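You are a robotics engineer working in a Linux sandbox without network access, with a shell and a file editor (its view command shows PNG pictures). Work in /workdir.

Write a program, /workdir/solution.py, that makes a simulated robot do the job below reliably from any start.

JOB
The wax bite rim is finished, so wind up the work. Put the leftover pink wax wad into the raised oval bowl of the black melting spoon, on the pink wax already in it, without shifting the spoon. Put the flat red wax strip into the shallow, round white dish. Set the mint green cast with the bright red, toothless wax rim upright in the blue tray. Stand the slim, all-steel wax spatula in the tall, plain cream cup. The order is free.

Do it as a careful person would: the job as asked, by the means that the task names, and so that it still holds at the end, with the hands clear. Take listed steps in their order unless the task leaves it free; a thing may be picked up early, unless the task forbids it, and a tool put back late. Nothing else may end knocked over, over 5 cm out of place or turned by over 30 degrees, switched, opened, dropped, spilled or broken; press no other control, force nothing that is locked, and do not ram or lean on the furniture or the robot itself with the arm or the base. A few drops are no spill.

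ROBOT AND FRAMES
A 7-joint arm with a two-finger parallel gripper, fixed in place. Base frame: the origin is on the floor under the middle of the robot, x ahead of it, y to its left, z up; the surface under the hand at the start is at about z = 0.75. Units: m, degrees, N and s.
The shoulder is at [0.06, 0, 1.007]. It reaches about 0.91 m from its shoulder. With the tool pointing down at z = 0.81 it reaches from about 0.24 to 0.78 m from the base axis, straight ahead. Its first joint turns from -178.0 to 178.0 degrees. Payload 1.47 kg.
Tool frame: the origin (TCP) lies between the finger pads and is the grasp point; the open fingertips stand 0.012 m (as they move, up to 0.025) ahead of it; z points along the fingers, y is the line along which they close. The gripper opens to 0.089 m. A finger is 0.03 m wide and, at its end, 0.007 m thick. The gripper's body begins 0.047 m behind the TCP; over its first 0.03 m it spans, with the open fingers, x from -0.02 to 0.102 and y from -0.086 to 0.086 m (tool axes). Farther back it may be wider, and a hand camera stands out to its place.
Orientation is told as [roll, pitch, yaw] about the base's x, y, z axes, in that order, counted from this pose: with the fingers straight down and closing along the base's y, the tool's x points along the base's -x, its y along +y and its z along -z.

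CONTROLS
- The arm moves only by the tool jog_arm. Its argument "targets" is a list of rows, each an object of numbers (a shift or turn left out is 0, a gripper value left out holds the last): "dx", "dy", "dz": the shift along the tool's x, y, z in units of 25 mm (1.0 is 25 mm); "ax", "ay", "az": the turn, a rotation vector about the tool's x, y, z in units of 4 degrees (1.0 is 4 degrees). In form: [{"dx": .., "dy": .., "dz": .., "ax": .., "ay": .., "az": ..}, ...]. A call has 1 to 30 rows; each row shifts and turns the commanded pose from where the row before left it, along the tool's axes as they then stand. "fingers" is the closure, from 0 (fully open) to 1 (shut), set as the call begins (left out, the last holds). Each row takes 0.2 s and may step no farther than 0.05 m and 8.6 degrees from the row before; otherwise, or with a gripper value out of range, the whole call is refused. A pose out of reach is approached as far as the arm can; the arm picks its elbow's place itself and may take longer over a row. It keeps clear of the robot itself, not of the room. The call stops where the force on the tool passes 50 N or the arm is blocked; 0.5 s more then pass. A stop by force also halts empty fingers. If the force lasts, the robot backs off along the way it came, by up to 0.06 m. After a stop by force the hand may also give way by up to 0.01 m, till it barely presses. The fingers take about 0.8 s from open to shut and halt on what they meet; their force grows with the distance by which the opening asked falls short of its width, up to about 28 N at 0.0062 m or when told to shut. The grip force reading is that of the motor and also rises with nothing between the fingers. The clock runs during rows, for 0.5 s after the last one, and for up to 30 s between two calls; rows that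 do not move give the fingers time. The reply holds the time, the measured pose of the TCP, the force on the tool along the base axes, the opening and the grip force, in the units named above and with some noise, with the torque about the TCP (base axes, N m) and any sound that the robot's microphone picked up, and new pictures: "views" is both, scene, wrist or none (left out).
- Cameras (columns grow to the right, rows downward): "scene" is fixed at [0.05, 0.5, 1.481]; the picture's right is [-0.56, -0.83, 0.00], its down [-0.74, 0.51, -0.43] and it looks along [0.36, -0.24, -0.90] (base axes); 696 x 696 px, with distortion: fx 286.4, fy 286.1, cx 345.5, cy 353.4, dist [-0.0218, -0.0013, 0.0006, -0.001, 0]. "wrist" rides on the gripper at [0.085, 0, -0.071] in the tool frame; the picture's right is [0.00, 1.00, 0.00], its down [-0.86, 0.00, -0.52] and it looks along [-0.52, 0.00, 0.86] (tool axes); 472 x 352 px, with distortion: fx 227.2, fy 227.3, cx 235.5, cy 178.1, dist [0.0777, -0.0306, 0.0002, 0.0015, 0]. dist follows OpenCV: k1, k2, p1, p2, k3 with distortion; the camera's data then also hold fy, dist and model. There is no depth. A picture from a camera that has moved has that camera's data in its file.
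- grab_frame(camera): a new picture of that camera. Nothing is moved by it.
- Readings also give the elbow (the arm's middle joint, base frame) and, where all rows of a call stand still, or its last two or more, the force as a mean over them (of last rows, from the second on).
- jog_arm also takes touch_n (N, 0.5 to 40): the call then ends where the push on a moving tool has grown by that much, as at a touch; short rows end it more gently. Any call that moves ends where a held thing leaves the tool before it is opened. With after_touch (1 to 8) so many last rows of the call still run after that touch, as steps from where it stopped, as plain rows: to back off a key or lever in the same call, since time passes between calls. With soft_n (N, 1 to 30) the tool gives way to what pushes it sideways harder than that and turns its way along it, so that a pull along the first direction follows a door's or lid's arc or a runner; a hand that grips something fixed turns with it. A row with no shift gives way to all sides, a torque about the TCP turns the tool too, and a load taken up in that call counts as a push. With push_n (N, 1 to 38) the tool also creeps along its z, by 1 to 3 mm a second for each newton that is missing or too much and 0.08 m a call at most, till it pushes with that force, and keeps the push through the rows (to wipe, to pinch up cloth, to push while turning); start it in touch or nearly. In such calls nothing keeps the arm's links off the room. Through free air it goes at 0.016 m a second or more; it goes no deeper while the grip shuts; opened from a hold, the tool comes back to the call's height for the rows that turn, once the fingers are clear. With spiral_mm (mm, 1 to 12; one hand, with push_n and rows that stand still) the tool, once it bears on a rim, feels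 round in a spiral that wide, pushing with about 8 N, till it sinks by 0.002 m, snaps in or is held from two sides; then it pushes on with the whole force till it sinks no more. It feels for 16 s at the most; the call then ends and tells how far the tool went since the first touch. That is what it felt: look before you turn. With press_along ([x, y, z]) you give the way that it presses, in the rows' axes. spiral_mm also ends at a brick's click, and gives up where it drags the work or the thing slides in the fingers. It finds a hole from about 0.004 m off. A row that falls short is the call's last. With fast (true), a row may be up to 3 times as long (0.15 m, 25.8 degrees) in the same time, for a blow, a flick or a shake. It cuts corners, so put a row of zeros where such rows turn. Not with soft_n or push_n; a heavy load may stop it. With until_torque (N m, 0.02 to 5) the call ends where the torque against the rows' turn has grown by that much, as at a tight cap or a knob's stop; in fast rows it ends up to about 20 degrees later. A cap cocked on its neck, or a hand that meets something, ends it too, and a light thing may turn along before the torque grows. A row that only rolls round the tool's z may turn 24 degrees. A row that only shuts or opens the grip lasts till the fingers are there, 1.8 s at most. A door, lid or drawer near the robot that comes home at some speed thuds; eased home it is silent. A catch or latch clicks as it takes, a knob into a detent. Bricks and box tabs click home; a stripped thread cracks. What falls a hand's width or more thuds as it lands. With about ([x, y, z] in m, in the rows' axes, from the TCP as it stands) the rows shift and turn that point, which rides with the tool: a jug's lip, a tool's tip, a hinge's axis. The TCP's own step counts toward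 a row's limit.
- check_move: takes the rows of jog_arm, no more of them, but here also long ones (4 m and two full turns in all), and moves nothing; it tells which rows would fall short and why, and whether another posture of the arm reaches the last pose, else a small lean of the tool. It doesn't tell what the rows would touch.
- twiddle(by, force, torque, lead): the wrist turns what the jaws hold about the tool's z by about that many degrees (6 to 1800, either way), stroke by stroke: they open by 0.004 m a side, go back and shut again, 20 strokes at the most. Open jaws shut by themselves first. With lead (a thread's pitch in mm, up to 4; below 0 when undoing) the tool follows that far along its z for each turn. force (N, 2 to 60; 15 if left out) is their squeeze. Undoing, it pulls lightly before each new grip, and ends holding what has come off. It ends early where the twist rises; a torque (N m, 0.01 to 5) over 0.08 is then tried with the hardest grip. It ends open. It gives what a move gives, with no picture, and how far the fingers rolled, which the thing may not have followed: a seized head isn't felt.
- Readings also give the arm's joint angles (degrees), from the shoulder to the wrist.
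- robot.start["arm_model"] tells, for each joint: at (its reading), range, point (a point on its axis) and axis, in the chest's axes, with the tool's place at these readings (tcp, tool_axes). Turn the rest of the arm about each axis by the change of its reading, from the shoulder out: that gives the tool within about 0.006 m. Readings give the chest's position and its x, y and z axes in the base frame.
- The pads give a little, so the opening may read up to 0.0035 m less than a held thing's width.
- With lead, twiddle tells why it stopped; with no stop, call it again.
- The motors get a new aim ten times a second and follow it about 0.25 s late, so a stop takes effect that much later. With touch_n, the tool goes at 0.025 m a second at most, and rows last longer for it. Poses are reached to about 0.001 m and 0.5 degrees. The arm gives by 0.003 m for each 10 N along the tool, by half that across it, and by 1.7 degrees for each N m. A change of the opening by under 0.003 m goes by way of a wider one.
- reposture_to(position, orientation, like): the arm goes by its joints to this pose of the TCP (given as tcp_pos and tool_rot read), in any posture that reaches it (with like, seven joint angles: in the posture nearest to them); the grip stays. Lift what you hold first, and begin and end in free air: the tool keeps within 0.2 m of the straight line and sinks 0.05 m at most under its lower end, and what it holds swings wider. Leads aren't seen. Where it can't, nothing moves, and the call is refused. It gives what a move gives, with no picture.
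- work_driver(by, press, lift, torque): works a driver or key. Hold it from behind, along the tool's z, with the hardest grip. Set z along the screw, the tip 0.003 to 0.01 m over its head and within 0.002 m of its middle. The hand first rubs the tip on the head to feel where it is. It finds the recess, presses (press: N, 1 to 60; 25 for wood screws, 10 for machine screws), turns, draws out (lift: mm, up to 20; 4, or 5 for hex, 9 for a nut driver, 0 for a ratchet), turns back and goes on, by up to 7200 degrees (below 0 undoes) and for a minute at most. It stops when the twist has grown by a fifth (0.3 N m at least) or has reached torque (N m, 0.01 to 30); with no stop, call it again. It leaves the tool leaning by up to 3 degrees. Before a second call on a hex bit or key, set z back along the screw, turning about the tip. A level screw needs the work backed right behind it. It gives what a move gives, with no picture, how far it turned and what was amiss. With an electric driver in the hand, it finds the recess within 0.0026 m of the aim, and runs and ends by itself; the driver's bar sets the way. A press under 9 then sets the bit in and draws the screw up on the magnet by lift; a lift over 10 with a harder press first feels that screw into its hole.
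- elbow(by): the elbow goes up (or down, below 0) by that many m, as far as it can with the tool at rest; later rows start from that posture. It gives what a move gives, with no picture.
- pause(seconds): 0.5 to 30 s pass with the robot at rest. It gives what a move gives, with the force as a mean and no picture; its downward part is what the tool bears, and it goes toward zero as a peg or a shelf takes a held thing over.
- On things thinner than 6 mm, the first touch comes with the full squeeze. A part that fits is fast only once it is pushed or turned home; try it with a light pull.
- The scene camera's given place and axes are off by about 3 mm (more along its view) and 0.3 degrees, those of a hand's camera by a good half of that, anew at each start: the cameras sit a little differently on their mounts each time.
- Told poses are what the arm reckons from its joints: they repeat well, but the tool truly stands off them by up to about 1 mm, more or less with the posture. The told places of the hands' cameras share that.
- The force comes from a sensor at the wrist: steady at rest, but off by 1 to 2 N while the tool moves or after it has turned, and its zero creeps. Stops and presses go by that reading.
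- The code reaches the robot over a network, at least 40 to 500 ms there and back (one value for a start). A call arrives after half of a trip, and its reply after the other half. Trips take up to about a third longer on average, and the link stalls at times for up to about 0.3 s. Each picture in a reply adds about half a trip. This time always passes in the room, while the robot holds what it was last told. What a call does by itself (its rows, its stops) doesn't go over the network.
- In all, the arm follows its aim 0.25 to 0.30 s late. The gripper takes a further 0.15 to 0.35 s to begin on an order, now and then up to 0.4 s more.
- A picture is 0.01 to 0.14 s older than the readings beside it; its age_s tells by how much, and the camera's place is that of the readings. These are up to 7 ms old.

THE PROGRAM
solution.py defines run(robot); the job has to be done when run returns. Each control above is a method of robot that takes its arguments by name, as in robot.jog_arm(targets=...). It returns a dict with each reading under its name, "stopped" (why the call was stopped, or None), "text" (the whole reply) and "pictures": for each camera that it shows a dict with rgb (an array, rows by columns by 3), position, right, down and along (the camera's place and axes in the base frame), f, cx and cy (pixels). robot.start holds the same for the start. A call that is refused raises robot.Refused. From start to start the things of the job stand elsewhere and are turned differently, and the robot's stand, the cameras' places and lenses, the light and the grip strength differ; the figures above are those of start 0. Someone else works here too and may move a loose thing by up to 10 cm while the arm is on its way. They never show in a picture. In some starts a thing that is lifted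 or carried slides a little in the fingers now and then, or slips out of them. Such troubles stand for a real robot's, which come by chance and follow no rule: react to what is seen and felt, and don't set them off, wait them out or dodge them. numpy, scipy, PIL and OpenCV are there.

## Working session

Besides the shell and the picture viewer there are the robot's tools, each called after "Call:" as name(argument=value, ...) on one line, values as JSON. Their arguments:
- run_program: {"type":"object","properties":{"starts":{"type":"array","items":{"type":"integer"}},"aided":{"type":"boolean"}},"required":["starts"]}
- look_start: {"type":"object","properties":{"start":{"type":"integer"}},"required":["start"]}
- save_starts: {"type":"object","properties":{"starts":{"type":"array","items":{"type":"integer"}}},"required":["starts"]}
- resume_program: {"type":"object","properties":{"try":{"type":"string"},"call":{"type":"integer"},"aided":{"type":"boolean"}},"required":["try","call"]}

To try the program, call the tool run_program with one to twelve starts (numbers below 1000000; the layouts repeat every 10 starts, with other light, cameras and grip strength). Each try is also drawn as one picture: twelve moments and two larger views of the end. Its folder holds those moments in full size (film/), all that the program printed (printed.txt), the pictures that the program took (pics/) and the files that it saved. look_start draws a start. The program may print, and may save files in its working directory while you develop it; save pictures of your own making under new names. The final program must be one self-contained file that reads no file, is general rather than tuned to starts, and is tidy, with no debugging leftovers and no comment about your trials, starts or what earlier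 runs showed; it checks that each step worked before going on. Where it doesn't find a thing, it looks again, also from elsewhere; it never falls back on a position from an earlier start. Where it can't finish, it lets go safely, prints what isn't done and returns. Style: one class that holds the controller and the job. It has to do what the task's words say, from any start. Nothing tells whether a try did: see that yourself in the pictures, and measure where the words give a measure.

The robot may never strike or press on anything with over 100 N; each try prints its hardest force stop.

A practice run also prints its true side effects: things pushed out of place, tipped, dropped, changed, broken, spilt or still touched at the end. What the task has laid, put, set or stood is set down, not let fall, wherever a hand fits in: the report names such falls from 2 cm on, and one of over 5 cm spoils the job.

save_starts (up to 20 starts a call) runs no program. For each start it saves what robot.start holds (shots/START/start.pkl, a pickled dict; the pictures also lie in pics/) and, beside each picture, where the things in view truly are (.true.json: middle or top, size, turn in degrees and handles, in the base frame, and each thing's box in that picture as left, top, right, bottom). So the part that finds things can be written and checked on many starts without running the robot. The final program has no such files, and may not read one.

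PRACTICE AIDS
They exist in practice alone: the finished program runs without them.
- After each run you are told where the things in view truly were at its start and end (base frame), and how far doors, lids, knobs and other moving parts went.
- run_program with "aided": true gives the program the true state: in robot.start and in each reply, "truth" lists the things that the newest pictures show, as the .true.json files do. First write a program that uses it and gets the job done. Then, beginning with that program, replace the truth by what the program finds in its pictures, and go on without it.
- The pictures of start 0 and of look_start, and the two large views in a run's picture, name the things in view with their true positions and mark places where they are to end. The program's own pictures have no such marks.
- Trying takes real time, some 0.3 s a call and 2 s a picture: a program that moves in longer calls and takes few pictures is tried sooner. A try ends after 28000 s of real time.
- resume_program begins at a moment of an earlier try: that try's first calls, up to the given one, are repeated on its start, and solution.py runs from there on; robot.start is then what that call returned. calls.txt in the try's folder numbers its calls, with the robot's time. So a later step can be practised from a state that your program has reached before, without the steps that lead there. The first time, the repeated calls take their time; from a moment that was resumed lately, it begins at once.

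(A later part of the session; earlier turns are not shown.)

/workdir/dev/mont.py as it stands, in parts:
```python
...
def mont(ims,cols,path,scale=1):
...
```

```bash
cd /workdir/dev && cat p4_plan.py p5_job.py; cat tail.py lg.sh pl.py
```

```text
    # ------------------------------------------------------------------ planning

    @staticmethod
    def crowding(room):
        """The cost of having so little room."""
        return 100 * max(0.0, 0.02 - room) + 2000 * max(0.0, 0.003 - room)

    def viewpoint(self, target, distance, spin):
        """A free pose from which the hand camera looks down on the target, near the given spin."""
        balls, boxes = self.all_balls(), self.obstacles()
        sight = self.turn([0, -16 if self.load else -22, 0])[:, 2]
        outward = self.azimuth(target)
        options = []
        for turn, lean, rise in product(np.clip(spin + np.arange(-180, 181, 30), -150, 150),
                                        (0, 10, 20, 30, 40), (0.0, 0.04, 0.08)):
            for toward in {outward, outward + turn * (lean > 0)}:
                rotation = self.attitude(outward + turn, lean * self.unit(toward))
                pose = target - rotation @ (CAMERA + (distance + rise) * sight), rotation
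                slant = np.degrees(np.arccos(-(rotation @ sight)[2]))
                cost = abs(turn - spin) / 90 + (lean if self.load else slant) / 20 + 15 * rise
                options.append((cost + 50 * (not self.in_reach(pose)), pose))
        best = None
        for cost, pose in sorted(options, key=lambda option: option[0]):
            if best and cost > best[0]:
                break
            cost += self.crowding(self.clearance([pose], balls, boxes) - 0.005)
            if best is None or cost < best[0]:
                best = cost, pose
        return best[1]

    def grasps(self, name):
        """Ways to grasp a thing, the best first: (cost, pose, opening, width, its pose in the tool)."""
        spec, spot = LOADS[name], self.spots[name]
        foot, along = self.point(spot, self.ground(name)), self.unit(spot[2])
        leans = [(pitch, 0) for pitch in (0, 5, -5, 10, -10, 15, -15, 22, -22, 30, -30)]
        if spec["tips"]:
            leans += [(0, roll) for roll in (5, -5, 10, -10)]
        boxes, options = self.obstacles(without=[name]), []
        boxes = boxes[self.distances(foot, boxes)[0] < 0.3]
        for (side, shift, cost), skew, (pitch, roll), play in product(spec["holds"], spec["skews"], leans,
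                                                                      (0.026, 0.014)):
            facing, width = spot[2] + side + skew, spec["size"][side % 180 == 0]
            gap = min(width + play + 0.0005 * abs(skew), FULL_GAP)
            rotation = self.attitude(facing, pitch * self.unit(facing) + roll * self.unit(facing + 90))
            tips = spec["tips"] + 0.015 * abs(rotation[2, 0]) + (width / 2 + 0.007) * abs(rotation[2, 1])
            position = foot + UP * tips + shift * along - self.tip(width) * rotation[:, 2]
            poses = [(position + UP * rise, rotation) for rise in (0.0, 0.025, HOVER, 0.08)]
            if not (self.in_reach(poses[0]) and self.in_reach(poses[2])):
                continue
            room = self.clearance(poses, self.hand_balls(gap), boxes)
            if room > -0.003:
                cost += (self.crowding(room) + abs(skew) / 12 + abs(pitch) / 7 + abs(roll) / 2.5
                         + 80 * (0.026 - play) + (self.spin(poses[0]) / 200) ** 2)
                middle = foot + UP * spec["size"][2] / 2 + shift * (along - self.unit(spot[2] + skew))
                held = rotation.T @ (middle - position) * (1, 0, 1), rotation.T @ self.turn(UP * (spot[2] + skew))
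                options.append((cost, poses[0], gap, width, held))
        return sorted(options, key=lambda option: option[0])

    def set_downs(self):
        """Ways to set the held thing down, the best first: (cost, pose over the goal, last pose)."""
        name, (centre, axes) = self.load, self.load_pose
        goal = LOADS[name]["goal"]
        spec, spot = GOALS[goal], self.spots[goal]
        outward = self.azimuth(spot)
        # Each way: the thing's heading, its lean, its middle's shift from the goal's middle; a cost.
        if name == "spatula":
            flip = 180 * (centre @ axes[:, 0] > 0)
            ways = [(outward + a + flip, 72 * self.unit(outward + a), 0.015 * self.unit(outward + a), 0)
                    for a in (-105, -90, -75, -60, -45, 45, 60, 75, 90, 105)]
        elif name == "wad":
            ways = [(spot[2] + side + a, np.zeros(3), 0, abs(a) / 10)
                    for side in (0, 180) for a in (0, -12, 12, -24, 24)]
        elif name == "strip":
            ways = [(outward + a, lean * self.unit(outward), -back * self.unit(outward), lean / 5 + 50 * back)
                    for a in range(-150, 151, 30) for lean in range(0, 41, 5) for back in (0, 0.008)]
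        else:
            ways = [(spot[2] + a, lean * self.unit(outward), shift * self.unit(spot[2]), lean / 2 + 40 * abs(shift))
                    for a in range(0, 360, 15) for lean in (0, 6, 12) for shift in (0, -0.02, 0.02)]
        load, hand = self.load_balls(), self.hand_balls(min(self.gap + RELEASE, FULL_GAP))
        boxes, options = self.obstacles(without={goal} - {"tray"}), []
        for heading, lean, shift, cost in ways:
            rotation = self.turn(np.cross(lean, UP)) @ self.turn(UP * heading) @ axes.T
            position = self.point(spot) + shift - rotation @ centre
            position[2] += spec["floor"] - self.headroom([(position, rotation)], load)
            last = position, rotation
            over = position + UP * (spec["rim"] - spec["floor"] + 0.02), rotation
            if name == "spatula":
                over = over[0] + 0.8 * shift + UP * 0.012, rotation
                cost += 10 * abs(np.linalg.norm(self.wrist(last)[0] - self.shoulder) - 0.42)
            if self.in_reach(last) and self.in_reach(over):
                room = self.clearance([over, last], hand, boxes)
                cost += self.crowding(room) + abs(self.spin(last) - self.spin_now()) / 200
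                if room > -0.003:
                    options.append((cost, over, last))
        return sorted(options, key=lambda option: option[0])

    def first_in_reach(self, options):
        """The best of a few options whose first pose the arm can get to, without its cost."""
        return next((option[1:] for option in options[:10] if self.can_travel(option[1])), None)

    # ------------------------------------------------------------------ looking

    def overlook(self, stations):
        """Views from high over the bench, one for each (azimuth, radius)."""
        views = []
        for station in stations:
            self.travel(self.lookout(*station))
            views.append(self.snap())
        return views

    def survey(self):
        """Finds the desk and the things of the job. Returns whether the desk was found."""
        if self.sight("desk", [self.snap("scene")], LIKELY):
            places = [self.on_desk(right, -0.06) for right in np.linspace(0.24, -0.48, 5)]
            views = self.overlook([(self.azimuth(p), min(self.apart(p, self.shoulder), 0.55)) for p in places])
            if not self.sight("desk", views):
                del self.spots["desk"]
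        if "desk" not in self.spots:
            ahead = self.azimuth(np.array(self.robot.start["tcp_pos"]))
            views = self.overlook([(ahead + turn, 0.45) for turn in range(-60, 61, 24)])
            if not self.sight("desk", views):
                return False
        for name in THINGS:
            self.sight(name, views, LIKELY if name in LOADS else FOUND)
        for name in THINGS:
            if name not in self.spots:
                self.locate(name)
        return True

    def look(self, target, distance, spin):
        """A view down on a point. Things plainly seen in it are noted if they are near or have moved."""
        self.travel(self.viewpoint(target, distance, spin))
        view = self.snap()
        for name in THINGS:
            if name in self.spots and name != self.load and name not in self.placed:
                score, spot = self.search(name, [view])
                if score > SURE and (self.apart(spot, target) < 0.15 or self.apart(spot, self.spots[name]) > 0.012):
                    self.spots[name] = spot
        return view

    def look_at(self, name, distance=0.25, spin=0):
        return self.look(self.point(self.spots[name], GOALS[name]["rim"] if name in GOALS else 0.0), distance, spin)

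    def locate(self, name):
        """Finds a thing from close by: where it was, then from other sides, then all over the bench."""
        if name in self.spots:
            for distance, spin in ((0.25, 0), (0.32, 90), (0.32, -90)):
                if self.sight(name, [self.look_at(name, distance, spin)]):
                    return True
        rights = np.linspace(0.2, -0.55, 5)
        for right, back in [*product(rights, [0.07]), *product(rights[::-1], [-0.15])]:
            self.spots.pop(name, None)
            if (self.sight(name, [self.look(self.on_desk(right, back), 0.3, 0)], LIKELY)
                    and self.sight(name, [self.look_at(name)])):
                return True
        self.spots.pop(name, None)
        return False

    def still_there(self, name):
        """Whether a thing that the hand has come close to is still at its spot."""
        spot = self.spots[name]
        if name == "cup":
            # The fingers hide the cup from the hand camera, and the arm may hide it from the other.
            score, seen = self.search(name, [self.snap("scene")])
            return score < FOUND or self.apart(seen, spot) < 0.025
        score, seen = self.fit(name, [self.snap()], spot, share=0.2)
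        return score > LIKELY and self.apart(seen, spot) < 0.006 + 0.15 * {**LOADS, **GOALS}[name]["size"][0]

    def wad_edge(self):
        """How far along the fingers the held wad's far edge stands, by the last picture."""
        view, (position, rotation) = self.make_view(self.state["pictures"]["wrist"], False), self.pose
        depths = np.arange(0.05, 0.0, -0.0005)
        marks = np.array([[(0.02, y, z) for y in np.linspace(-0.006, 0.006, 5)] for z in depths])
        wax = self.ramp(self.wax(self.sample(view, position + marks @ rotation.T)), 0.1, 0.25)
        return 0.0005 * np.maximum.accumulate(wax).mean(1).sum()

    def is_placed(self, name):
        """Looks whether a thing is where it belongs; a thing seen lying elsewhere is noted there."""
        goal = LOADS[name]["goal"]
        self.placed.add(name)
        for spin in (self.spin_now(), 0, -90):
            view = self.look_at(goal, 0.24, spin)
            if not self.sight(goal, [view]):
                continue
            if goal in ("tray", "dish"):
                if self.sight(name, [view]) and self.lies_in(name, goal):
                    return True
            elif self.sight(name, [view], SURE):
                break
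            elif self.bowl_is_heaped(view) if goal == "bowl" else self.cup_is_used(view):
                return True
        self.placed.remove(name)
        return False

    # ------------------------------------------------------------------ handling

    @staticmethod
    def raised(pose, height):
        return pose[0] + UP * height, pose[1]

    def holding(self):
        """Whether the load is in the fingers, at about the width at which it was to be grasped."""
        return bool(self.load) and abs(self.gap - self.grasp["width"]) < 0.004 + 0.17 * self.grasp["width"]

    def pick(self, name, skip):
        """Grasps a thing that has just been located, passing over the best few ways, and lifts it."""
        options = self.grasps(name)
        choice = self.first_in_reach(options[skip % len(options):]) if options else None
        if not choice:
            return False
        pose, gap, width, load_pose = choice
        hover = self.raised(pose, HOVER)
        if not (self.travel(hover) and self.slide(hover, fingers=self.closure(gap))):
            return False
        self.set_gap(gap)
        if not (self.still_there(name) and self.slide(self.raised(pose, 0.008), 0.1, touch_n=4)):
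            return False
        if LOADS[name]["tips"]:
            self.slide(pose)
        else:
            # A thin thing is pinched at the very surface; the fingertips advance as they shut.
            self.feel(pose[0] - self.pose[0] - UP * 0.007, 2)
            self.shift(UP * (0.0005 + self.tip(width) - self.tip(gap)))
        if self.miss(pose) > 0.006 or not self.still_there(name):
            return False
        self.set_gap(0)
        self.load, self.load_pose, self.grasp = name, load_pose, dict(pose=pose, width=width)
        if name == "wad":
            self.snap()
            self.grasp["edge"] = self.wad_edge()
        return self.holding() and self.shift(UP * 0.02) and self.holding()

    def touch_down(self, last, slack):
        """Lowers the load till it bears. Returns whether that was within the slack over its last pose."""
        if not self.slide(self.raised(last, 0.008), 0.1, touch_n=2.5) and self.load:
            self.shift(UP * 0.003)
        touched = self.load and self.feel(last[0] - self.pose[0] - UP * 0.02, 2)
        return touched and self.shift(UP * 0.001) and self.pose[0][2] - last[0][2] < slack

    def ease_down(self, last):
        """Lowers the load in small steps, and ends at the least push, which the spoon would give way to."""
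        heights, unloaded = np.linspace(0.008, 0, 5), None
        for height in heights:
            if not self.slide(self.raised(last, height), 0.1):
                return False
            self.jog([{}] * 2)
            force = np.array(self.state["mean force"])
            if unloaded is not None and np.linalg.norm(force - unloaded) > 0.6:
                return self.shift(UP * 0.002)
            unloaded = force
        return True

    def put(self):
        """Takes the load to its goal and lets go of it there. Returns whether it got that far."""
        name = self.load
        goal, drop = LOADS[name]["goal"], 0.004
        for attempt in range(3):
            options = self.set_downs()
            if options and (attempt or name == "wad"):
                view = self.look_at(goal, 0.16 + 0.05 * attempt, self.spin(options[0][2]))
                if not self.holding():
                    return False
                if name == "wad":
                    drop = 0.004 + np.clip(self.wad_edge() - self.grasp["edge"] - 0.001, 0, 0.012)
                if not self.sight(goal, [view]):
                    continue
                options = self.set_downs()
            choice = self.first_in_reach(options)
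            if not choice:
                return False
            over, last = choice
            if not (self.travel(over) and self.slide(over) and self.holding()):
                return False
            if not self.still_there(goal) and attempt < 2:
                down = False
            elif name == "wad":
                down = self.ease_down(self.raised(last, drop))
            else:
                down = self.touch_down(last, min(0.7 * (GOALS[goal]["rim"] - GOALS[goal]["floor"]), 0.03))
                down = down and (self.still_there(goal) or attempt == 2)
            if not self.holding():
                return False
            if down:
                self.release()
                return True
            if not self.slide(over, 0.2):
                return False
        return False

    def release(self):
        """Opens the fingers a little and draws them away from the load."""
        self.lose_load()
        self.set_gap(self.gap + RELEASE)
        axis = self.pose[1][:, 2]
        if axis[2] > -0.5:
            self.shift(-0.06 * axis, 0.3)
        self.shift(UP * 0.05, 0.3)

    def back_out(self):
        """After a step that went wrong: lays what is still held back where it was, and lifts the hand."""
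        if self.load:
            self.set_gap(0)
        if self.load and self.miss(self.grasp["pose"]) > 0.006:
            if self.travel(self.raised(self.grasp["pose"], 0.03)):
                self.touch_down(self.grasp["pose"], 0.03)
            elif self.load:
                self.feel(UP * (TABLE - self.pose[0][2]), 3, 0.004)
        if self.load:
            self.release()
        else:
            self.shift(UP * 0.04, 0.3)

    # ------------------------------------------------------------------ the job

    def move(self, name):
        """Brings one thing to its place, and begins again if it is moved away or slips."""
        goal, misses = LOADS[name]["goal"], 0
        self.right_elbow()
        if not self.locate(goal):
            return
        for _ in range(ATTEMPTS):
            self.right_elbow()
            if not self.locate(name):
                self.is_placed(name)
                return
            if not self.pick(name, 4 * max(misses - 1, 0)):
                misses += 1
                self.back_out()
            elif not self.put():
                self.back_out()
            if self.apart(self.spots[name], self.spots[goal]) < 0.06 and self.is_placed(name):
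                return

    def work(self):
        for _ in range(ROUNDS):
            for name in LOADS:
                if name not in self.placed:
                    self.move(name)
            self.right_elbow()
            if all([name in self.placed and self.is_placed(name) for name in reversed(LOADS)]):
                return

    def run(self):
        try:
            if self.survey():
                self.work()
        except self.robot.Refused as refusal:
            print("A call was refused:", refusal)
            self.back_out()
        self.travel(self.lookout(self.azimuth(self.pose[0]), 0.45))
        for name, spec in LOADS.items():
            if name not in self.placed:
                print(f"Not done: the {name} was not seen in the {spec['goal']}.")


def run(robot):
    WaxBench(robot).run()


import pickle, builtins, time as _time, traceback
SHOTS, ME, WAS, DEPTH, STACK = [], [], {}, [0], []
LOG = open('log.txt', 'w')
def log(*a): builtins.print('  ' * len(STACK), *a, file=LOG, flush=True)
NAMES = {'pink wax wad': ('wad', 90), 'red wax strip': ('strip', 0), 'melting spoon bowl': ('bowl', 0), 'instrument cup': ('cup', 0),
         'steel wax spatula': ('spatula', 0), 'mint cast with wax rim': ('cast', -90), 'white plastic dish': ('dish', 0), 'finished tray': ('tray', 0)}
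class Spy:
    def __init__(s, r): s.r = r
    def __getattr__(s, k): return getattr(s.r, k)
    def jog_arm(s, **k):
        o = s.r.jog_arm(**k)
        if o['stopped'] and 'as much as was asked' not in o['stopped']: log('!!', o['time'], o['stopped'][:70], o['tcp_pos'], o['finger_gap'])
        if 'short' in o['text']: log('!! short', o['time'], [l for l in o['text'].split('\n') if 'short' in l], o['joint angles'])
        if k.get('views'): SHOTS.append(('/'.join(STACK), o, dict(ME[0].spots), ME[0].load, ME[0].load_pose, set(ME[0].placed)))
        for t in o.get('truth', []):
            if t['name'] in NAMES:
                c = np.array(t.get('centre', t.get('top')))
                if t['name'] in WAS and np.linalg.norm(c - WAS[t['name']]) > 0.003 and NAMES[t['name']][0] != ME[0].load:
                    log('>> moved', o['time'], t['name'], WAS[t['name']], c, 'tcp', o['tcp_pos'])
                WAS[t['name']] = c
        return o
def _fmt(x):
    if isinstance(x, (tuple, list)): return '(' + ' '.join(_fmt(y) for y in x[:2]) + ')'
    if isinstance(x, np.ndarray): return str(np.round(x, 4).tolist()) if x.size <= 3 else '.'
    return '%.3f' % x if isinstance(x, (float, np.floating)) else str(x)
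def _wrap(name, enter=False):
    f = getattr(WaxBench, name)
    def g(self, *a, **k):
        tag = name + ' ' + ' '.join(x for x in a if isinstance(x, str))
        if enter: log(tag, '... t', self.state['time'])
        STACK.append(tag.strip())
        try: r = f(self, *a, **k)
        finally: STACK.pop()
        if name in ('search', 'fit'):
            if STACK and STACK[-1].split()[0] in ('sight', 'still_there'): log(tag, _fmt(r), '#%d' % (len(SHOTS) - 1))
        elif name == 'sight': pass
        elif name == 'first_in_reach':
            if r is None: log('!! NO WAY', len(a[0]))
            else:
                i = next(i for i, o in enumerate(a[0]) if o[1] is r[0])
                log('way', i, 'of', len(a[0]), 'cost %.1f spin %.0f' % (a[0][i][0], self.spin(r[0])), np.round(self.facing_and_lean(r[0][1])[1]), _fmt(r[1]))
        elif name in ('touch_down', 'ease_down'): log(tag, r, np.round(1000 * (self.pose[0] - a[0][0]), 1), self.gap)
        elif name == 'travel':
            if not r: log('!! travel failed', self.miss(a[0]), self.state['joint angles'])
        else: log(tag, '->', _fmt(r), 'z', self.state['tcp_pos'][2], 'gap', self.gap)
        return r
    setattr(WaxBench, name, g)
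for _n in 'search fit sight first_in_reach touch_down ease_down travel still_there wad_edge feel bowl_is_heaped cup_is_used'.split(): _wrap(_n)
for _n in 'survey locate pick put back_out is_placed'.split(): _wrap(_n, True)
def run(robot):
    try:
        ME.append(WaxBench(Spy(robot))); ME[0].run()
        log('END', sorted(ME[0].placed), ME[0].state['time'], 'cpu', _time.process_time())
    finally:
        pickle.dump(SHOTS, open('shots.pkl', 'wb'))
#!/bin/bash
# condensed log
grep -E '!!|>>|False|None|END|^ *(pick|put) .*->|way' /workdir/runs/$1/log.txt | grep -v 'back_out' | sed 's/^ *//' | cut -c1-${2:-130}
from ev import *
import json
np.set_printoptions(suppress=True)
for run,S in runs():
    if run[9:] in ('10','16','18','19'): continue
    T=truth(S[0][1]); w=WB(Rb); w.state=S[0][1]; w.spots={k:v[:3] for k,v in T.items()}; w.spots['desk']=w.spots['desk']+np.append(.004*uv(T['desk'][2])+.004*uv(T['desk'][2]+90),0)
    for n in G['LOADS']:
        t0=time.time(); g=w.grasps(n); t1=time.time()
        if not g: print(run,n,'NONE'); continue
        c,p,gap,width,held=g[0]; f,l=w.facing_and_lean(p[1]); room=w.clearance([p,w.raised(p,.025)],w.hand_balls(gap),w.obstacles([n]))
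        w.load,w.load_pose=n,held; st=dict(w.state); st['finger_gap']=width; st['tcp_pos']=p[0]+[0,0,.02]; st['tool_rot']=Rot.from_matrix(p[1]@DOWN.T).as_euler('xyz',degrees=True); st['joint angles']=[0]*6+[-w.spin(p)]; w.state=st
        d=w.set_downs(); t2=time.time(); r=w.route(d[0][1]); t3=time.time()
        print(run[9:],n,'cost %.1f side %.0f lean %.0f gap %.3f room %.3f'%(c,w.wrap(f-T[n][2]),np.linalg.norm(l),gap,room),held[0].round(3),'| down %.1f lean %.0f'%(d[0][0],np.linalg.norm(w.facing_and_lean(d[0][1][1])[1])),'rows',len(r),'top %.3f'%max(q[0][2]-.75 for q in r),np.linalg.norm(w.detour(w.pose[0],d[0][1][0]),axis=1)[[1,3]].round(2),'t %.1f %.1f %.1f'%(t1-t0,t2-t1,t3-t2))
        w.load=None; w.placed.add(n); w.spots[n]=w.spots[G['LOADS'][n]['goal']]
```

```bash
cd /workdir/dev && ls ../runs | tail -15; ./lg.sh 009_start21; echo ------; ./lg.sh 009_start26; echo -----; ./lg.sh 009_start29
```

```text
007_start6
007_start7
007_start8
007_start9
008_start3
009_start20
009_start21
009_start22
009_start23
009_start24
009_start25
009_start26
009_start27
009_start28
009_start29
way 0 of 34 cost 1.5 spin 176 [0. 0. 0.] 0.089
pick cast -> True z 0.7948 gap 0.0634
way 0 of 96 cost 0.6 spin 72 [0. 0. 0.] ([0.0209, 0.6461, 0.779] .)
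put  -> True z 0.8293 gap 0.0771
way 0 of 1100 cost 0.2 spin 88 [0. 0. 0.] 0.038
pick strip -> True z 0.7955 gap 0.0125
way 0 of 132 cost 3.0 spin 90 [ 2. 15.  0.] ([0.1756, 0.7598, 0.778] .)
>> moved 135.8 red wax strip [0.175 0.766 0.76 ] [0.174 0.765 0.756] tcp [0.1747, 0.76, 0.7825]
put  -> True z 0.8317 gap 0.0262
way 0 of 360 cost 0.0 spin 3 [0. 0. 0.] 0.052
pick wad -> True z 0.7999 gap 0.0253
way 0 of 10 cost 0.0 spin 89 [0. 0. 0.] ([0.4218, 0.3885, 0.8479] .)
>> moved 192.9 pink wax wad [0.42  0.39  0.832] [0.422 0.39  0.828] tcp [0.4219, 0.3886, 0.8519]
put  -> True z 0.9019 gap 0.0387
way 0 of 20 cost 0.8 spin 183 [0. 0. 0.] 0.032
pick spatula -> True z 0.7962 gap 0.007
way 0 of 10 cost 0.8 spin 73 [-23.  68.   0.] ([0.4958, 0.3009, 0.8783] .)
>> moved 257.9 steel wax spatula [0.493 0.309 0.833] [0.494 0.314 0.831] tcp [0.4963, 0.3003, 0.8798]
put  -> True z 0.9483 gap 0.0198
is_placed spatula -> False z 0.9896 gap 0.0883
pick spatula -> False z 0.974 gap 0.0883
is_placed spatula -> False z 0.9889 gap 0.0883
way 0 of 62 cost 0.9 spin 190 [0. 0. 0.] 0.032
still_there spatula -> False z 0.8291 gap 0.032
pick spatula -> False z 0.8291 gap 0.032
search spatula (0.000 None) #55
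search spatula (0.000 None) #57
search spatula (0.000 None) #58
search spatula (0.000 None) #59
way 0 of 42 cost 2.1 spin 17 [-4. -3.  0.] 0.032
>> moved 396.1 steel wax spatula [0.494 0.314 0.831] [0.546 0.272 0.825] tcp [0.5957, 0.2658, 0.8423]
>> moved 396.1 instrument cup [0.502 0.296 0.798] [0.523 0.286 0.806] tcp [0.5957, 0.2658, 0.8423]
!! travel failed 0.012732007203202274 [27.3, 35.0, -1.0, 88.2, 0.0, 60.9, -16.7]
pick spatula -> False z 0.8423 gap 0.0877
>> moved 397.7 steel wax spatula [0.546 0.272 0.825] [0.521 0.289 0.83 ] tcp [0.5902, 0.2631, 0.8706]
>> moved 397.7 instrument cup [0.523 0.286 0.806] [0.503 0.296 0.798] tcp [0.5902, 0.2631, 0.8706]
>> moved 399.9 steel wax spatula [0.521 0.289 0.83 ] [0.513 0.283 0.827] tcp [0.5176, 0.2147, 0.9043]
way 0 of 38 cost 2.7 spin -152 [10. 12.  0.] 0.032
still_there spatula -> False z 0.8338 gap 0.032
pick spatula -> False z 0.8338 gap 0.032
way 0 of 34 cost 3.7 spin 28 [0. 0. 0.] 0.032
still_there spatula -> False z 0.8303 gap 0.032
pick spatula -> False z 0.8303 gap 0.032
search spatula (0.000 None) #75
search spatula (0.000 None) #77
search spatula (0.000 None) #78
locate spatula -> False z 0.904 gap 0.089
is_placed spatula -> False z 0.9891 gap 0.089
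way 0 of 24 cost 1.0 spin -48 [-5.  2.  0.] 0.032
still_there spatula -> False z 0.8308 gap 0.032
pick spatula -> False z 0.8308 gap 0.032
is_placed spatula -> False z 0.9886 gap 0.089
way 0 of 24 cost 2.0 spin -55 [-9.  5.  0.] 0.032
still_there spatula -> False z 0.8317 gap 0.0317
pick spatula -> False z 0.8317 gap 0.0317
is_placed spatula -> False z 0.9901 gap 0.089
way 0 of 20 cost 2.5 spin -56 [-9.  5.  0.] 0.020
still_there spatula -> False z 0.8323 gap 0.0198
pick spatula -> False z 0.8323 gap 0.0198
is_placed spatula -> False z 0.9895 gap 0.089
way 0 of 14 cost 4.6 spin -60 [-18.  12.   0.] 0.020
still_there spatula -> False z 0.8334 gap 0.0198
pick spatula -> False z 0.8334 gap 0.0198
END ['cast', 'spatula', 'strip', 'wad'] 630.6 cpu 43.743937655
------
way 0 of 104 cost 0.6 spin 156 [0. 0. 0.] 0.086
pick cast -> True z 0.7962 gap 0.0601
way 0 of 168 cost 0.1 spin 165 [0. 0. 0.] ([0.1163, 0.4942, 0.7797] .)
put  -> True z 0.8372 gap 0.0733
way 0 of 816 cost 1.9 spin 6 [0. 0. 0.] 0.038
pick strip -> True z 0.7946 gap 0.0125
way 0 of 167 cost 1.1 spin 149 [0. 0. 0.] ([0.2049, 0.6922, 0.7779] .)
touch_down  False [-0.3  0.6 13.5] 0.0125
way 0 of 167 cost 0.4 spin 149 [0. 0. 0.] ([0.2044, 0.6942, 0.7779] .)
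touch_down  False [-0.5 -0.4 13.6] 0.0125
way 0 of 167 cost 0.4 spin 149 [0. 0. 0.] ([0.2044, 0.6937, 0.7779] .)
touch_down  False [-0.  -0.2 13.7] 0.0125
put  -> False z 0.8107 gap 0.0125
way 0 of 774 cost 1.8 spin 8 [0. 0. 0.] 0.038
pick strip -> True z 0.7947 gap 0.0125
way 0 of 167 cost 1.1 spin 149 [0. 0. 0.] ([0.2044, 0.6937, 0.7779] .)
touch_down  False [-0.3  0.  13.6] 0.0125
way 0 of 167 cost 0.4 spin 149 [0. 0. 0.] ([0.2039, 0.6937, 0.7779] .)
touch_down  False [ 0.4 -0.2 13.6] 0.0125
way 0 of 165 cost 0.4 spin 149 [0. 0. 0.] ([0.2049, 0.6947, 0.7779] .)
touch_down  False [ 0.1 -0.3 13.5] 0.0125
put  -> False z 0.811 gap 0.0125
!! 231.6 stopped in row 7: the held thing left the tool; the commanded pose is  [0.2211, 0.6561, 0.8088] 0.0
!! travel failed 0.23178019563684257 [59.8, 54.3, 27.4, 66.8, -24.5, 64.1, -114.0]
is_placed strip -> False z 0.9099 gap 0.0889
way 0 of 84 cost 12.3 spin -40 [-4. -3.  0.] 0.044
pick strip -> False z 0.7878 gap 0.0437
way 0 of 112 cost 10.5 spin -64 [0. 0. 0.] 0.044
>> moved 277.1 white plastic dish [0.22  0.716 0.758] [0.219 0.713 0.758] tcp [0.2324, 0.6542, 0.7827]
>> moved 283.1 red wax strip [0.241 0.659 0.752] [0.245 0.648 0.752] tcp [0.2326, 0.6543, 0.7804]
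>> moved 283.1 white plastic dish [0.219 0.713 0.758] [0.224 0.697 0.758] tcp [0.2326, 0.6543, 0.7804]
>> moved 285.0 white plastic dish [0.224 0.697 0.758] [0.224 0.696 0.774] tcp [0.2327, 0.654, 0.7992]
pick strip -> False z 0.7992 gap 0.0057
>> moved 289.0 white plastic dish [0.224 0.696 0.774] [0.224 0.696 0.779] tcp [0.2326, 0.6543, 0.8044]
>> moved 290.9 white plastic dish [0.224 0.696 0.779] [0.224 0.696 0.76 ] tcp [0.2327, 0.6535, 0.7841]
way 0 of 430 cost 2.4 spin -53 [0. 0. 0.] 0.038
>> moved 319.4 red wax strip [0.245 0.648 0.752] [0.248 0.642 0.752] tcp [0.2388, 0.6437, 0.7842]
>> moved 319.4 white plastic dish [0.223 0.696 0.758] [0.226 0.674 0.789] tcp [0.2388, 0.6437, 0.7842]
pick strip -> False z 0.7842 gap 0.0
>> moved 323.8 white plastic dish [0.225 0.675 0.789] [0.214 0.699 0.758] tcp [0.2369, 0.643, 0.8185]
is_placed strip -> False z 0.91 gap 0.0889
way 0 of 4 cost 20.1 spin -65 [30.  5.  0.] 0.044
>> moved 356.3 red wax strip [0.248 0.642 0.752] [0.251 0.635 0.752] tcp [0.2276, 0.6355, 0.7834]
>> moved 356.3 white plastic dish [0.216 0.695 0.758] [0.223 0.68  0.758] tcp [0.2276, 0.6355, 0.7834]
pick strip -> False z 0.7834 gap 0.0052
way 0 of 346 cost 0.2 spin 92 [0. 0. 0.] 0.052
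pick wad -> True z 0.8002 gap 0.0252
way 0 of 10 cost 0.0 spin 96 [0. 0. 0.] ([0.4228, 0.3163, 0.8479] .)
>> moved 409.1 pink wax wad [0.423 0.316 0.832] [0.422 0.316 0.828] tcp [0.4227, 0.3157, 0.8516]
put  -> True z 0.9013 gap 0.0387
way 0 of 88 cost 0.2 spin -86 [0. 0. 0.] 0.032
pick spatula -> True z 0.7952 gap 0.0073
way 0 of 10 cost 0.3 spin -87 [ 27. -67.   0.] ([0.4251, 0.1418, 0.8783] .)
>> moved 467.7 steel wax spatula [0.429 0.133 0.833] [0.431 0.131 0.831] tcp [0.4253, 0.1418, 0.8718]
put  -> True z 0.9412 gap 0.0213
way 0 of 420 cost 1.6 spin -42 [0. 0. 0.] 0.038
>> moved 511.3 red wax strip [0.251 0.635 0.752] [0.256 0.623 0.752] tcp [0.2524, 0.6342, 0.7796]
>> moved 511.3 white plastic dish [0.223 0.68  0.758] [0.229 0.672 0.758] tcp [0.2524, 0.6342, 0.7796]
>> moved 513.2 white plastic dish [0.229 0.672 0.758] [0.229 0.671 0.774] tcp [0.2518, 0.6335, 0.7986]
pick strip -> True z 0.7986 gap 0.0065
way 0 of 195 cost 0.1 spin -60 [0. 0. 0.] ([0.2235, 0.678, 0.7779] .)
>> moved 515.7 white plastic dish [0.229 0.671 0.774] [0.21  0.72  0.786] tcp [0.223, 0.6782, 0.8101]
still_there dish -> False z 0.8114 gap 0.0065
>> moved 520.3 white plastic dish [0.21  0.72  0.787] [0.184 0.712 0.872] tcp [0.1972, 0.6703, 0.8968]
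>> moved 523.5 white plastic dish [0.184 0.712 0.872] [0.183 0.697 0.92 ] tcp [0.2146, 0.6674, 0.9447]
put  -> False z 0.9445 gap 0.0065
>> moved 528.9 white plastic dish [0.183 0.697 0.92 ] [0.228 0.671 0.78 ] tcp [0.2514, 0.634, 0.8043]
>> moved 530.8 white plastic dish [0.228 0.671 0.78 ] [0.228 0.671 0.76 ] tcp [0.2514, 0.6343, 0.7839]
is_placed strip -> False z 0.9099 gap 0.0884
way 0 of 316 cost 2.6 spin -38 [0. 0. 0.] 0.044
>> moved 568.7 red wax strip [0.256 0.623 0.752] [0.266 0.61  0.752] tcp [0.258, 0.623, 0.7848]
>> moved 568.7 white plastic dish [0.228 0.672 0.758] [0.238 0.658 0.785] tcp [0.258, 0.623, 0.7848]
pick strip -> False z 0.7844 gap 0.0
>> moved 570.9 white plastic dish [0.239 0.656 0.786] [0.241 0.653 0.79 ] tcp [0.2587, 0.6224, 0.7836]
>> moved 573.2 white plastic dish [0.242 0.653 0.791] [0.238 0.676 0.758] tcp [0.2564, 0.622, 0.8192]
is_placed strip -> False z 0.9099 gap 0.0889
way 0 of 196 cost 7.5 spin -45 [19. 10.  0.] 0.026
!! 604.2 stopped in row 3: the held thing left the tool; the commanded pose is  [0.2407, 0.5956, 0.7774] 0.0
>> moved 604.2 red wax strip [0.266 0.61  0.752] [0.266 0.615 0.752] tcp [0.2407, 0.5956, 0.7774]
pick strip -> False z 0.7774 gap 0.0
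way 0 of 22 cost 17.1 spin 131 [-9. -4.  0.] 0.026
pick strip -> False z 0.7809 gap 0.0
way 0 of 32 cost 16.0 spin 131 [0. 0. 0.] 0.026
pick strip -> False z 0.7816 gap 0.0255
way 0 of 28 cost 16.7 spin -49 [-9. -4.  0.] 0.026
pick strip -> False z 0.7823 gap 0.0
way 0 of 42 cost 12.7 spin -48 [-14.  -5.   0.] 0.026
pick strip -> True z 0.7969 gap 0.0125
way 0 of 161 cost 0.2 spin -88 [-15.   4.   0.] ([0.2626, 0.668, 0.7809] .)
still_there dish -> False z 0.7825 gap 0.0125
way 0 of 161 cost 0.0 spin -88 [-15.   4.   0.] ([0.2616, 0.6691, 0.7809] .)
still_there dish -> False z 0.7823 gap 0.0125
way 0 of 161 cost 0.0 spin -88 [-15.   4.   0.] ([0.2616, 0.6691, 0.7809] .)
still_there dish -> False z 0.7824 gap 0.0125
put  -> True z 0.8324 gap 0.0265
END ['cast', 'spatula', 'strip', 'wad'] 791.2 cpu 33.813178977
-----
way 0 of 96 cost 0.9 spin 90 [0. 0. 0.] 0.089
pick cast -> True z 0.7954 gap 0.0634
way 0 of 92 cost 0.1 spin 94 [0. 0. 0.] ([0.1389, 0.6011, 0.779] .)
>> moved 72.9 mint cast with wax rim [0.13  0.602 0.772] [0.131 0.602 0.769] tcp [0.1391, 0.6015, 0.7819]
put  -> True z 0.8322 gap 0.0771
way 0 of 1058 cost 0.1 spin -76 [0. 0. 0.] 0.038
pick strip -> True z 0.7957 gap 0.0125
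way 0 of 163 cost 1.5 spin -90 [1. 5. 0.] ([0.2731, 0.694, 0.7781] .)
!! 116.2 stopped in row 11: the held thing left the tool; the commanded pose is [0.2926, 0.6504, 0.811] 0.0
!! travel failed 0.04776053072870393 [80.3, 52.4, -16.5, 67.4, 15.8, 58.5, 80.3]
put  -> False z 0.811 gap 0.0
is_placed strip -> False z 0.91 gap 0.089
way 0 of 1100 cost 0.2 spin -81 [0. 0. 0.] 0.038
pick strip -> True z 0.7959 gap 0.0115
way 0 of 174 cost 1.0 spin -90 [1. 5. 0.] ([0.2754, 0.6996, 0.7781] .)
!! 160.2 stopped in row 1: the held thing left the tool; the commanded pose is  [0.3413, 0.5205, 0.7955] 0.0
!! travel failed 0.19150002847732048 [79.7, 37.1, -21.4, 97.1, 16.8, 49.0, 70.7]
put  -> False z 0.7955 gap 0.0
way 0 of 1100 cost 0.2 spin -81 [0. 0. 0.] 0.038
pick strip -> True z 0.7955 gap 0.0125
way 0 of 174 cost 1.0 spin -90 [1. 5. 0.] ([0.2754, 0.6996, 0.7781] .)
put  -> True z 0.8315 gap 0.0262
way 0 of 216 cost 4.2 spin -88 [0. 0. 0.] 0.066
pick wad -> True z 0.7989 gap 0.04
way 0 of 10 cost 0.0 spin 12 [0. 0. 0.] ([0.4928, 0.3184, 0.847] .)
>> moved 268.2 pink wax wad [0.492 0.318 0.832] [0.492 0.318 0.827] tcp [0.4931, 0.3187, 0.851]
put  -> True z 0.9008 gap 0.0538
way 0 of 60 cost 0.3 spin -72 [0. 0. 0.] 0.032
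pick spatula -> True z 0.7965 gap 0.007
way 0 of 10 cost 0.2 spin -87 [ 38. -61.   0.] ([0.4106, 0.2123, 0.8783] .)
>> moved 325.8 steel wax spatula [0.414 0.206 0.833] [0.416 0.207 0.826] tcp [0.4106, 0.2123, 0.8792]
put  -> True z 0.9485 gap 0.0208
END ['cast', 'spatula', 'strip', 'wad'] 361.4 cpu 18.45388552
```

```bash
cd /workdir/dev && cat ev.py data.py geo.py mont.py ed.py; ls ../runs/009_start26
```

```text
from data import *
import sys,time,warnings
from collections import defaultdict
src=''.join(open(f).read() for f in ('p0_head.py','p1_geom.py','p2_motion.py','p3_vision.py','p4_plan.py'))
import os
if os.path.exists('p5_job.py'): src+=open('p5_job.py').read()
G={}; exec(compile(src,'src','exec'),G); WB=G['WaxBench']
class Rb: start=start(0)
def bench(s,T,load=None):
    w=WB(Rb); w.state=s; w.spots={'desk':T['desk'][:3]}
    if load and s['finger_gap']>0.002:
        p,r=w.pose; w.load=load; w.load_pose=(r.T@(T[load][[0,1,3]]-p),np.diag([1.,-1,-1]))
    return w
def err(n,sp,t):
    if sp is None: return np.array([999,999,999.])
    d=(sp[:2]-t[:2])*1000; per={'cast':360,'bowl':360,'desk':360}.get(n,180)
    a=0 if n in('dish','cup') else (sp[2]-t[2]+per/2)%per-per/2
    return np.array([d@uv(t[2]),d@uv(t[2]+90),a])
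H={'wad':.011,'strip':.004,'cast':.02,'spatula':.003,'tray':.03,'dish':.016,'cup':.095,'bowl':.07,'desk':0}
def crop(n,sp,SS,label):
    if sp is None: return np.zeros((10,10,3),np.uint8)
    P=np.array([sp[0],sp[1],.75+H[n]])
    pic=min((s['pictures']['wrist'] for s in SS),key=lambda p:np.linalg.norm(proj(p,P)-(236,150)))
    sz={**G['LOADS'],**G['GOALS'],'desk':{'size':(.8,.002)}}[n]['size']
    im=pic['rgb'].copy()
    for a in(-.5,.5):
        for b in(-.5,.5):
            q=proj(pic,P+a*sz[0]*WB.unit(sp[2])+b*sz[1]*WB.unit(sp[2]+90))
            if abs(q).max()<2000: cv2.circle(im,tuple(int(round(x)) for x in q),2,(0,255,0),-1)
    cv2.putText(im,n+' '+label,(3,14),0,.5,(255,255,0),1); return im
OF={'tray':'cast','dish':'strip','bowl':'wad','cup':'spatula'}
if __name__=='__main__':
    names=sys.argv[1].split(','); pat=sys.argv[2] if len(sys.argv)>2 else '00[67]'
    R=defaultdict(list)
    for run,S in runs(pat):
        sv=[s for t,s in S if t=='survey'][:5]; T=truth(sv[0])
        V=[bench(s,T).make_view(s['pictures']['wrist']) for s in sv]; w=bench(sv[0],T)
        def rec(kind,n,f,T):
            t0=time.time(); sc,sp=f(); R[n,kind].append((run,sc,err(n,sp,T[n]),time.time()-t0,crop(n,sp,CUR[0],f'{run[9:]} {kind} {sc:.2f}')))
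        def false(w,n,V,T):
            old=w.plausible; of=w.fit; rad=0.11 if n=='spatula' else 0.05
            w.plausible=lambda n_,sp: old(n_,sp)&(np.linalg.norm(sp[:,:2]-T[n][:2],axis=1)>rad)
            def fit(*a):
                sc,sp=of(*a); return (sc if np.linalg.norm(sp[:2]-T[n][:2])>rad*.8 else 0),sp
            w.fit=fit
            r=w.search(n,V); w.plausible=old; w.fit=of; return r
        CUR=[sv]
        for n in names:
            if n=='desk':
                s=S[0][1]; v=w.make_view(s['pictures']['scene'],False); o=w.search(n,[v]); rec('scene',n,lambda:w.search(n,[v]),T)
                rec('survey',n,lambda:w.fit(n,V,o[1]),T); continue
            rec('survey',n,lambda:w.search(n,V),T)
            rec('FALSE survey',n,lambda:false(w,n,V,T),T)
        for tag,s in S:
            k=tag.split()
            if len(k)<2: continue
            T={**T,**truth(s)}; n=k[1]; CUR[0]=[s]
            if k[0] in('look','check'):
                w=bench(s,T); v=w.make_view(s['pictures']['wrist'])
                for m in names:
                    if m!='desk': rec('FALSE',m,lambda:false(w,m,[v],T),T)
            if n not in names or k[0]=='lifted': continue
            w=bench(s,T,OF[n] if k[0] in('goal','over','down') else None); v=w.make_view(s['pictures']['wrist'])
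            if k[0] in('look','goal','check'): rec(k[0],n,lambda:w.search(n,[v],T[n]),T)
            else: rec(k[0],n,lambda:w.fit(n,[v],T[n][:3],0.25),T)
    IM=defaultdict(list)
    for (n,k),L in sorted(R.items()):
        sc=np.array([l[1] for l in L]); E=np.array([l[2] for l in L])
        if 'FALSE' not in k: IM[n]+=[l[4] for l in L if (np.hypot(*l[2][:2])>12 or 0<l[1]<0.6) and l[4].shape[0]>10][:2]
        if 'FALSE' in k:
            IM[n]+=[L[i][4] for i in np.argsort(-sc)[:4] if sc[i]>0.4]
            print(f'{n:8s}{k:13s} top',[(L[i][0][9:],round(float(sc[i]),2),E[i][:2].round().astype(int).tolist()) for i in np.argsort(-sc)[:3]])
        else: print(f'{n:8s}{k:7s}',len(L),'score',np.round(np.percentile(sc,[0,50]),2),L[sc.argmin()][0][9:],'mean',E.mean(0).round(1),'max',abs(E).max(0).round(1),'t %.1f'%np.mean([l[3] for l in L]))
    for n,I in IM.items():
        if I: mont(I[:16],4,f'/tmp/ev_{n}.png')
from geo import *
import glob
NAMES = {'pink wax wad': ('wad', 90), 'red wax strip': ('strip', 0), 'melting spoon bowl': ('bowl', 0), 'instrument cup': ('cup', 0),
         'steel wax spatula': ('spatula', 0), 'mint cast with wax rim': ('cast', -90), 'white plastic dish': ('dish', 0), 'finished tray': ('tray', 0)}
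def truth(s):
    T={}
    for t in s['truth']:
        if t['name'] in NAMES:
            n,o=NAMES[t['name']]; c=t.get('centre',t.get('top')); T[n]=np.array([c[0],c[1],t['yaw']+o,c[2]])
    if 'bowl' in T: b=T['bowl']; T['desk']=np.array([*(b[:2]-0.0716*uv(b[2])+0.071*uv(b[2]+90)),b[2],0.75])
    return T
def runs(pat='00[67]'):
    for d in sorted(glob.glob(f'/workdir/runs/{pat}*/shots.pkl')):
        yield d.split('/')[-2],pickle.load(open(d,'rb'))
from base import *
from mont import *
def proj(pic,P):
    P=np.asarray(P,float); d=P-pic['position']; z=d@pic['along']; x=d@pic['right']/z; y=d@pic['down']/z
    k1,k2,p1,p2,k3=pic['dist']; r=x*x+y*y; g=1+k1*r+k2*r*r
    return np.stack([pic['f']*(x*g+2*p1*x*y+p2*(r+2*x*x))+pic['cx'],pic['fy']*(y*g+p1*(r+2*y*y)+2*p2*x*y)+pic['cy']],-1)
def plane(pic,o,a,b,ra,rb,res,grid=None):
    A,Bb=np.meshgrid(np.arange(ra[0],ra[1],res),np.arange(rb[0],rb[1],res))
    uvs=proj(pic,np.array(o)+A[...,None]*a+Bb[...,None]*b).astype(np.float32)
    im=cv2.remap(pic['rgb'],uvs[...,0],uvs[...,1],cv2.INTER_CUBIC)
    if grid:
        ov=im.copy()
        for g in np.arange(np.ceil(ra[0]/grid)*grid,ra[1],grid):
            c=int(round((g-ra[0])/res)); cv2.line(ov,(c,0),(c,9999),(0,255,0),1); cv2.putText(im,f'{g*1000:.0f}',(c,12),0,0.4,(255,255,0));cv2.putText(ov,f'{g*1000:.0f}',(c,12),0,0.4,(255,255,0))
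        for g in np.arange(np.ceil(rb[0]/grid)*grid,rb[1],grid):
            c=int(round((g-rb[0])/res)); cv2.line(ov,(0,c),(9999,c),(0,255,0),1); cv2.putText(im,f'{g*1000:.0f}',(0,c),0,0.4,(255,255,0));cv2.putText(ov,f'{g*1000:.0f}',(0,c),0,0.4,(255,255,0))
        im=cv2.addWeighted(im,.65,ov,.35,0)
    return im
def pose(s): return np.array(s['tcp_pos']),Rot.from_euler('xyz',s['tool_rot'],degrees=True).as_matrix()@DOWN
def start(n): return pickle.load(open(f'/workdir/shots/{n}/start.pkl','rb'))
import numpy as np, cv2
def mont(ims,cols,path,scale=1):
    ims=[cv2.resize(i,None,fx=scale,fy=scale,interpolation=cv2.INTER_CUBIC if scale>1 else cv2.INTER_AREA) if scale!=1 else i for i in ims]
    h=max(i.shape[0] for i in ims); w=max(i.shape[1] for i in ims); rows=-(-len(ims)//cols)
    out=np.zeros((h*rows,w*cols,3),np.uint8)
    for k,i in enumerate(ims):
        if i.ndim==2: i=np.dstack([i]*3)
        out[k//cols*h:k//cols*h+i.shape[0],k%cols*w:k%cols*w+i.shape[1]]=i
    cv2.imwrite(path,out[:,:,::-1])
def rep(f,*pairs):
    s=open(f).read()
    for a,b in zip(pairs[::2],pairs[1::2]):
        assert s.count(a)==1,(f,s.count(a),a)
        s=s.replace(a,b)
    open(f,'w').write(s)
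def cut(f,a,b,new):
    s=open(f).read(); i=s.index(a); j=s.index(b,i) if b else len(s)
    open(f,'w').write(s[:i]+new+s[j:])
calls.txt
film
film.png
log.txt
pics
printed.txt
shots.pkl
solution.py
```

```bash
cd /workdir/dev && grep -n -A14 'is_placed spatula \.\.\.' ../runs/009_start21/log.txt | head -70; echo; grep -n -A12 'is_placed spatula \.\.\.' ../runs/009_start25/log.txt | head -50; grep -n 'cup' ../runs/009_start27/log.txt | head -20
```

```text
123: is_placed spatula ... t 262.6
124-     search cup (0.948 [0.501, 0.2945, 0.0]) #36
125-     search spatula (0.942 [0.4915, 0.3291, -72.4]) #36
126- is_placed spatula -> False z 0.9896 gap 0.0883
127- locate spatula ... t 266.6
128-     search spatula (0.493 [0.4966, 0.2025, 134.1265]) #37
129-     search spatula (0.584 [0.4893, 0.3326, -72.4]) #38
130- locate spatula -> True z 0.974 gap 0.0883
131- pick spatula ... t 277.8
132- pick spatula -> False z 0.974 gap 0.0883
133- back_out  ... t 277.8
134- back_out  -> None z 1.0144 gap 0.0883
135: is_placed spatula ... t 279.9
136-     search cup (0.939 [0.501, 0.295, 0.0]) #39
137-     search spatula (0.762 [0.4903, 0.3329, -71.65]) #39
138-   cup_is_used  -> True z 0.9891 gap 0.0883
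139- is_placed spatula -> True z 0.9891 gap 0.0883
140: is_placed spatula ... t 282.1
141-     search cup (0.942 [0.501, 0.2945, 0.0]) #40
142-     search spatula (0.955 [0.4918, 0.3313, -72.4]) #40
143- is_placed spatula -> False z 0.9889 gap 0.0883
144- is_placed wad ... t 284.8
145-     search bowl (1.002 [0.4218, 0.3885, -42.0]) #41
146-     search wad (0.484 [0.419, 0.3909, 127.7]) #41
147-   bowl_is_heaped  -> True z 0.9686 gap 0.0883
148- is_placed wad -> True z 0.9686 gap 0.0883
149- is_placed strip ... t 288.1
150-     search dish (0.947 [0.1775, 0.764, 0.0]) #42
151-     search strip (0.947 [0.1753, 0.7631, 171.5]) #42
152- is_placed strip -> True z 0.9091 gap 0.0883
153- is_placed cast ... t 292.5
154-     search tray (0.901 [0.0296, 0.6454, 76.5]) #43
--
239: is_placed spatula ... t 502.2
240-     search cup (0.916 [0.5005, 0.2975, 0.0]) #85
241-     search spatula (0.867 [0.5387, 0.2589, 142.697]) #85
242- is_placed spatula -> False z 0.9891 gap 0.089
243- is_placed wad ... t 505.6
244-     search bowl (1.003 [0.4194, 0.388, -45.0]) #86
245-     search wad (0.481 [0.4279, 0.3885, 135.2]) #86
246-   bowl_is_heaped  -> True z 0.9686 gap 0.089
247- is_placed wad -> True z 0.9686 gap 0.089
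248- is_placed strip ... t 508.8
249-     search dish (0.955 [0.176, 0.7635, 0.0]) #87
250-     search strip (0.993 [0.1733, 0.7629, 171.5]) #87
251- is_placed strip -> True z 0.9115 gap 0.089
252- is_placed cast ... t 513.3
253-     search tray (0.931 [0.0278, 0.6443, 75.0]) #88
--
269: is_placed spatula ... t 535.9
270-     search cup (0.894 [0.499, 0.297, 0.0]) #92
271-     search spatula (0.818 [0.5404, 0.2656, 148.618]) #92
272- is_placed spatula -> False z 0.9886 gap 0.089
273- locate spatula ... t 539.7
274-     search spatula (0.517 [0.4111, 0.3068, -49.1602]) #93
275-     search spatula (0.666 [0.5273, 0.2699, 150.868]) #94
276- locate spatula -> True z 0.9741 gap 0.089
277- pick spatula ... t 549.8
278-   way 0 of 24 cost 2.0 spin -55 [-9.  5.  0.] 0.032
279-     fit spatula (0.022 [0.5258, 0.2713, 153.493]) #95
280-   still_there spatula -> False z 0.8317 gap 0.0317
281- pick spatula -> False z 0.8317 gap 0.0317
282- back_out  ... t 561.0
283- back_out  -> None z 0.8719 gap 0.0317
284: is_placed spatula ... t 562.8
285-     search cup (0.935 [0.4995, 0.2965, 0.0]) #96
286-     search spatula (0.847 [0.525, 0.2731, 147.868]) #96
287- is_placed spatula -> False z 0.9901 gap 0.089
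288- locate spatula ... t 574.7
289-     search spatula (0.731 [0.5353, 0.265, 149.368]) #97

167: is_placed spatula ... t 331.4
168-     search cup (0.985 [0.477, 0.233, 0.0]) #42
169-     search spatula (0.874 [0.4723, 0.2773, -82.275]) #42
170- is_placed spatula -> False z 0.9888 gap 0.0888
171- locate spatula ... t 335.4
172-     search spatula (0.634 [0.4728, 0.2369, -76.65]) #43
173- locate spatula -> True z 0.9049 gap 0.0888
174- pick spatula ... t 340.6
175- pick spatula -> False z 0.9049 gap 0.0888
176- back_out  ... t 340.6
177- back_out  -> None z 0.9447 gap 0.0888
178: is_placed spatula ... t 342.9
179-     search cup (0.953 [0.477, 0.2335, 0.0]) #44
180-     search spatula (0.721 [0.4753, 0.2482, -76.65]) #44
181-   cup_is_used  -> True z 0.9894 gap 0.0888
182- is_placed spatula -> True z 0.9894 gap 0.0888
183: is_placed spatula ... t 345.6
184-     search cup (0.948 [0.477, 0.2335, 0.0]) #45
185-     search spatula (0.708 [0.4754, 0.2477, -76.65]) #45
186-   cup_is_used  -> True z 0.9894 gap 0.0888
187- is_placed spatula -> True z 0.9894 gap 0.0888
188- is_placed wad ... t 348.3
189-     search bowl (1.022 [0.4226, 0.3316, 330.5]) #46
190-     search wad (0.631 [0.4355, 0.3221, -95.7]) #46
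191-   bowl_is_heaped  -> True z 0.9675 gap 0.0888
192- is_placed wad -> True z 0.9675 gap 0.0888
193- is_placed strip ... t 351.4
194-     search dish (0.992 [0.229, 0.716, 0.0]) #47
195-     search strip (0.998 [0.2294, 0.7161, -133.5174]) #47
7:     search cup (0.470 [0.449, -0.1585, 0.0]) #5
12:   locate cup ... t 26.1
13:       search cup (0.391 [0.7505, -0.0675, 0.0]) #6
14:       search cup (0.366 [0.747, -0.006, 0.0]) #7
15:       search cup (0.422 [0.7545, 0.0505, 0.0]) #8
16:       search cup (0.365 [0.761, 0.0375, 0.0]) #9
17:       search cup (0.000 None) #10
18:       search cup (0.000 None) #11
19:       search cup (0.418 [0.351, 0.458, 0.0]) #12
20:       search cup (0.395 [0.344, 0.3235, 0.0]) #13
21:       search cup (0.327 [0.5035, 0.045, 0.0]) #14
22:       search cup (0.662 [0.4485, -0.1605, 0.0]) #15
23:       search cup (0.479 [0.456, -0.2225, 0.0]) #16
24:       search cup (0.587 [0.464, -0.2125, 0.0]) #17
25:       search cup (0.438 [0.448, -0.158, 0.0]) #18
26:   locate cup -> False z 0.999 gap 0.0889
153: locate cup ... t 366.2
154:     search cup (0.399 [0.581, -0.068, 0.0]) #49
155:     search cup (0.379 [0.5865, 0.048, 0.0]) #50
156:     search cup (0.405 [0.756, 0.051, 0.0]) #51
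```

```bash
cd /workdir/dev && cat > sh.py <<'E'
from data import *
def shots(run): return pickle.load(open(f'/workdir/runs/{run}/shots.pkl','rb'))
def pic(s): 
    p=s[1]['pictures']; return p.get('wrist') or p['scene']
E
python -c "
from sh import *
A=shots('009_start27'); B=shots('009_start21'); C=shots('009_start25')
mont([pic(A[i])['rgb'] for i in (1,15,16,18)]+[pic(B[i])['rgb'] for i in (36,85)]+[pic(C[i])['rgb'] for i in (42,44)],4,'/tmp/a.png')
"
```

```text
(no output)
```

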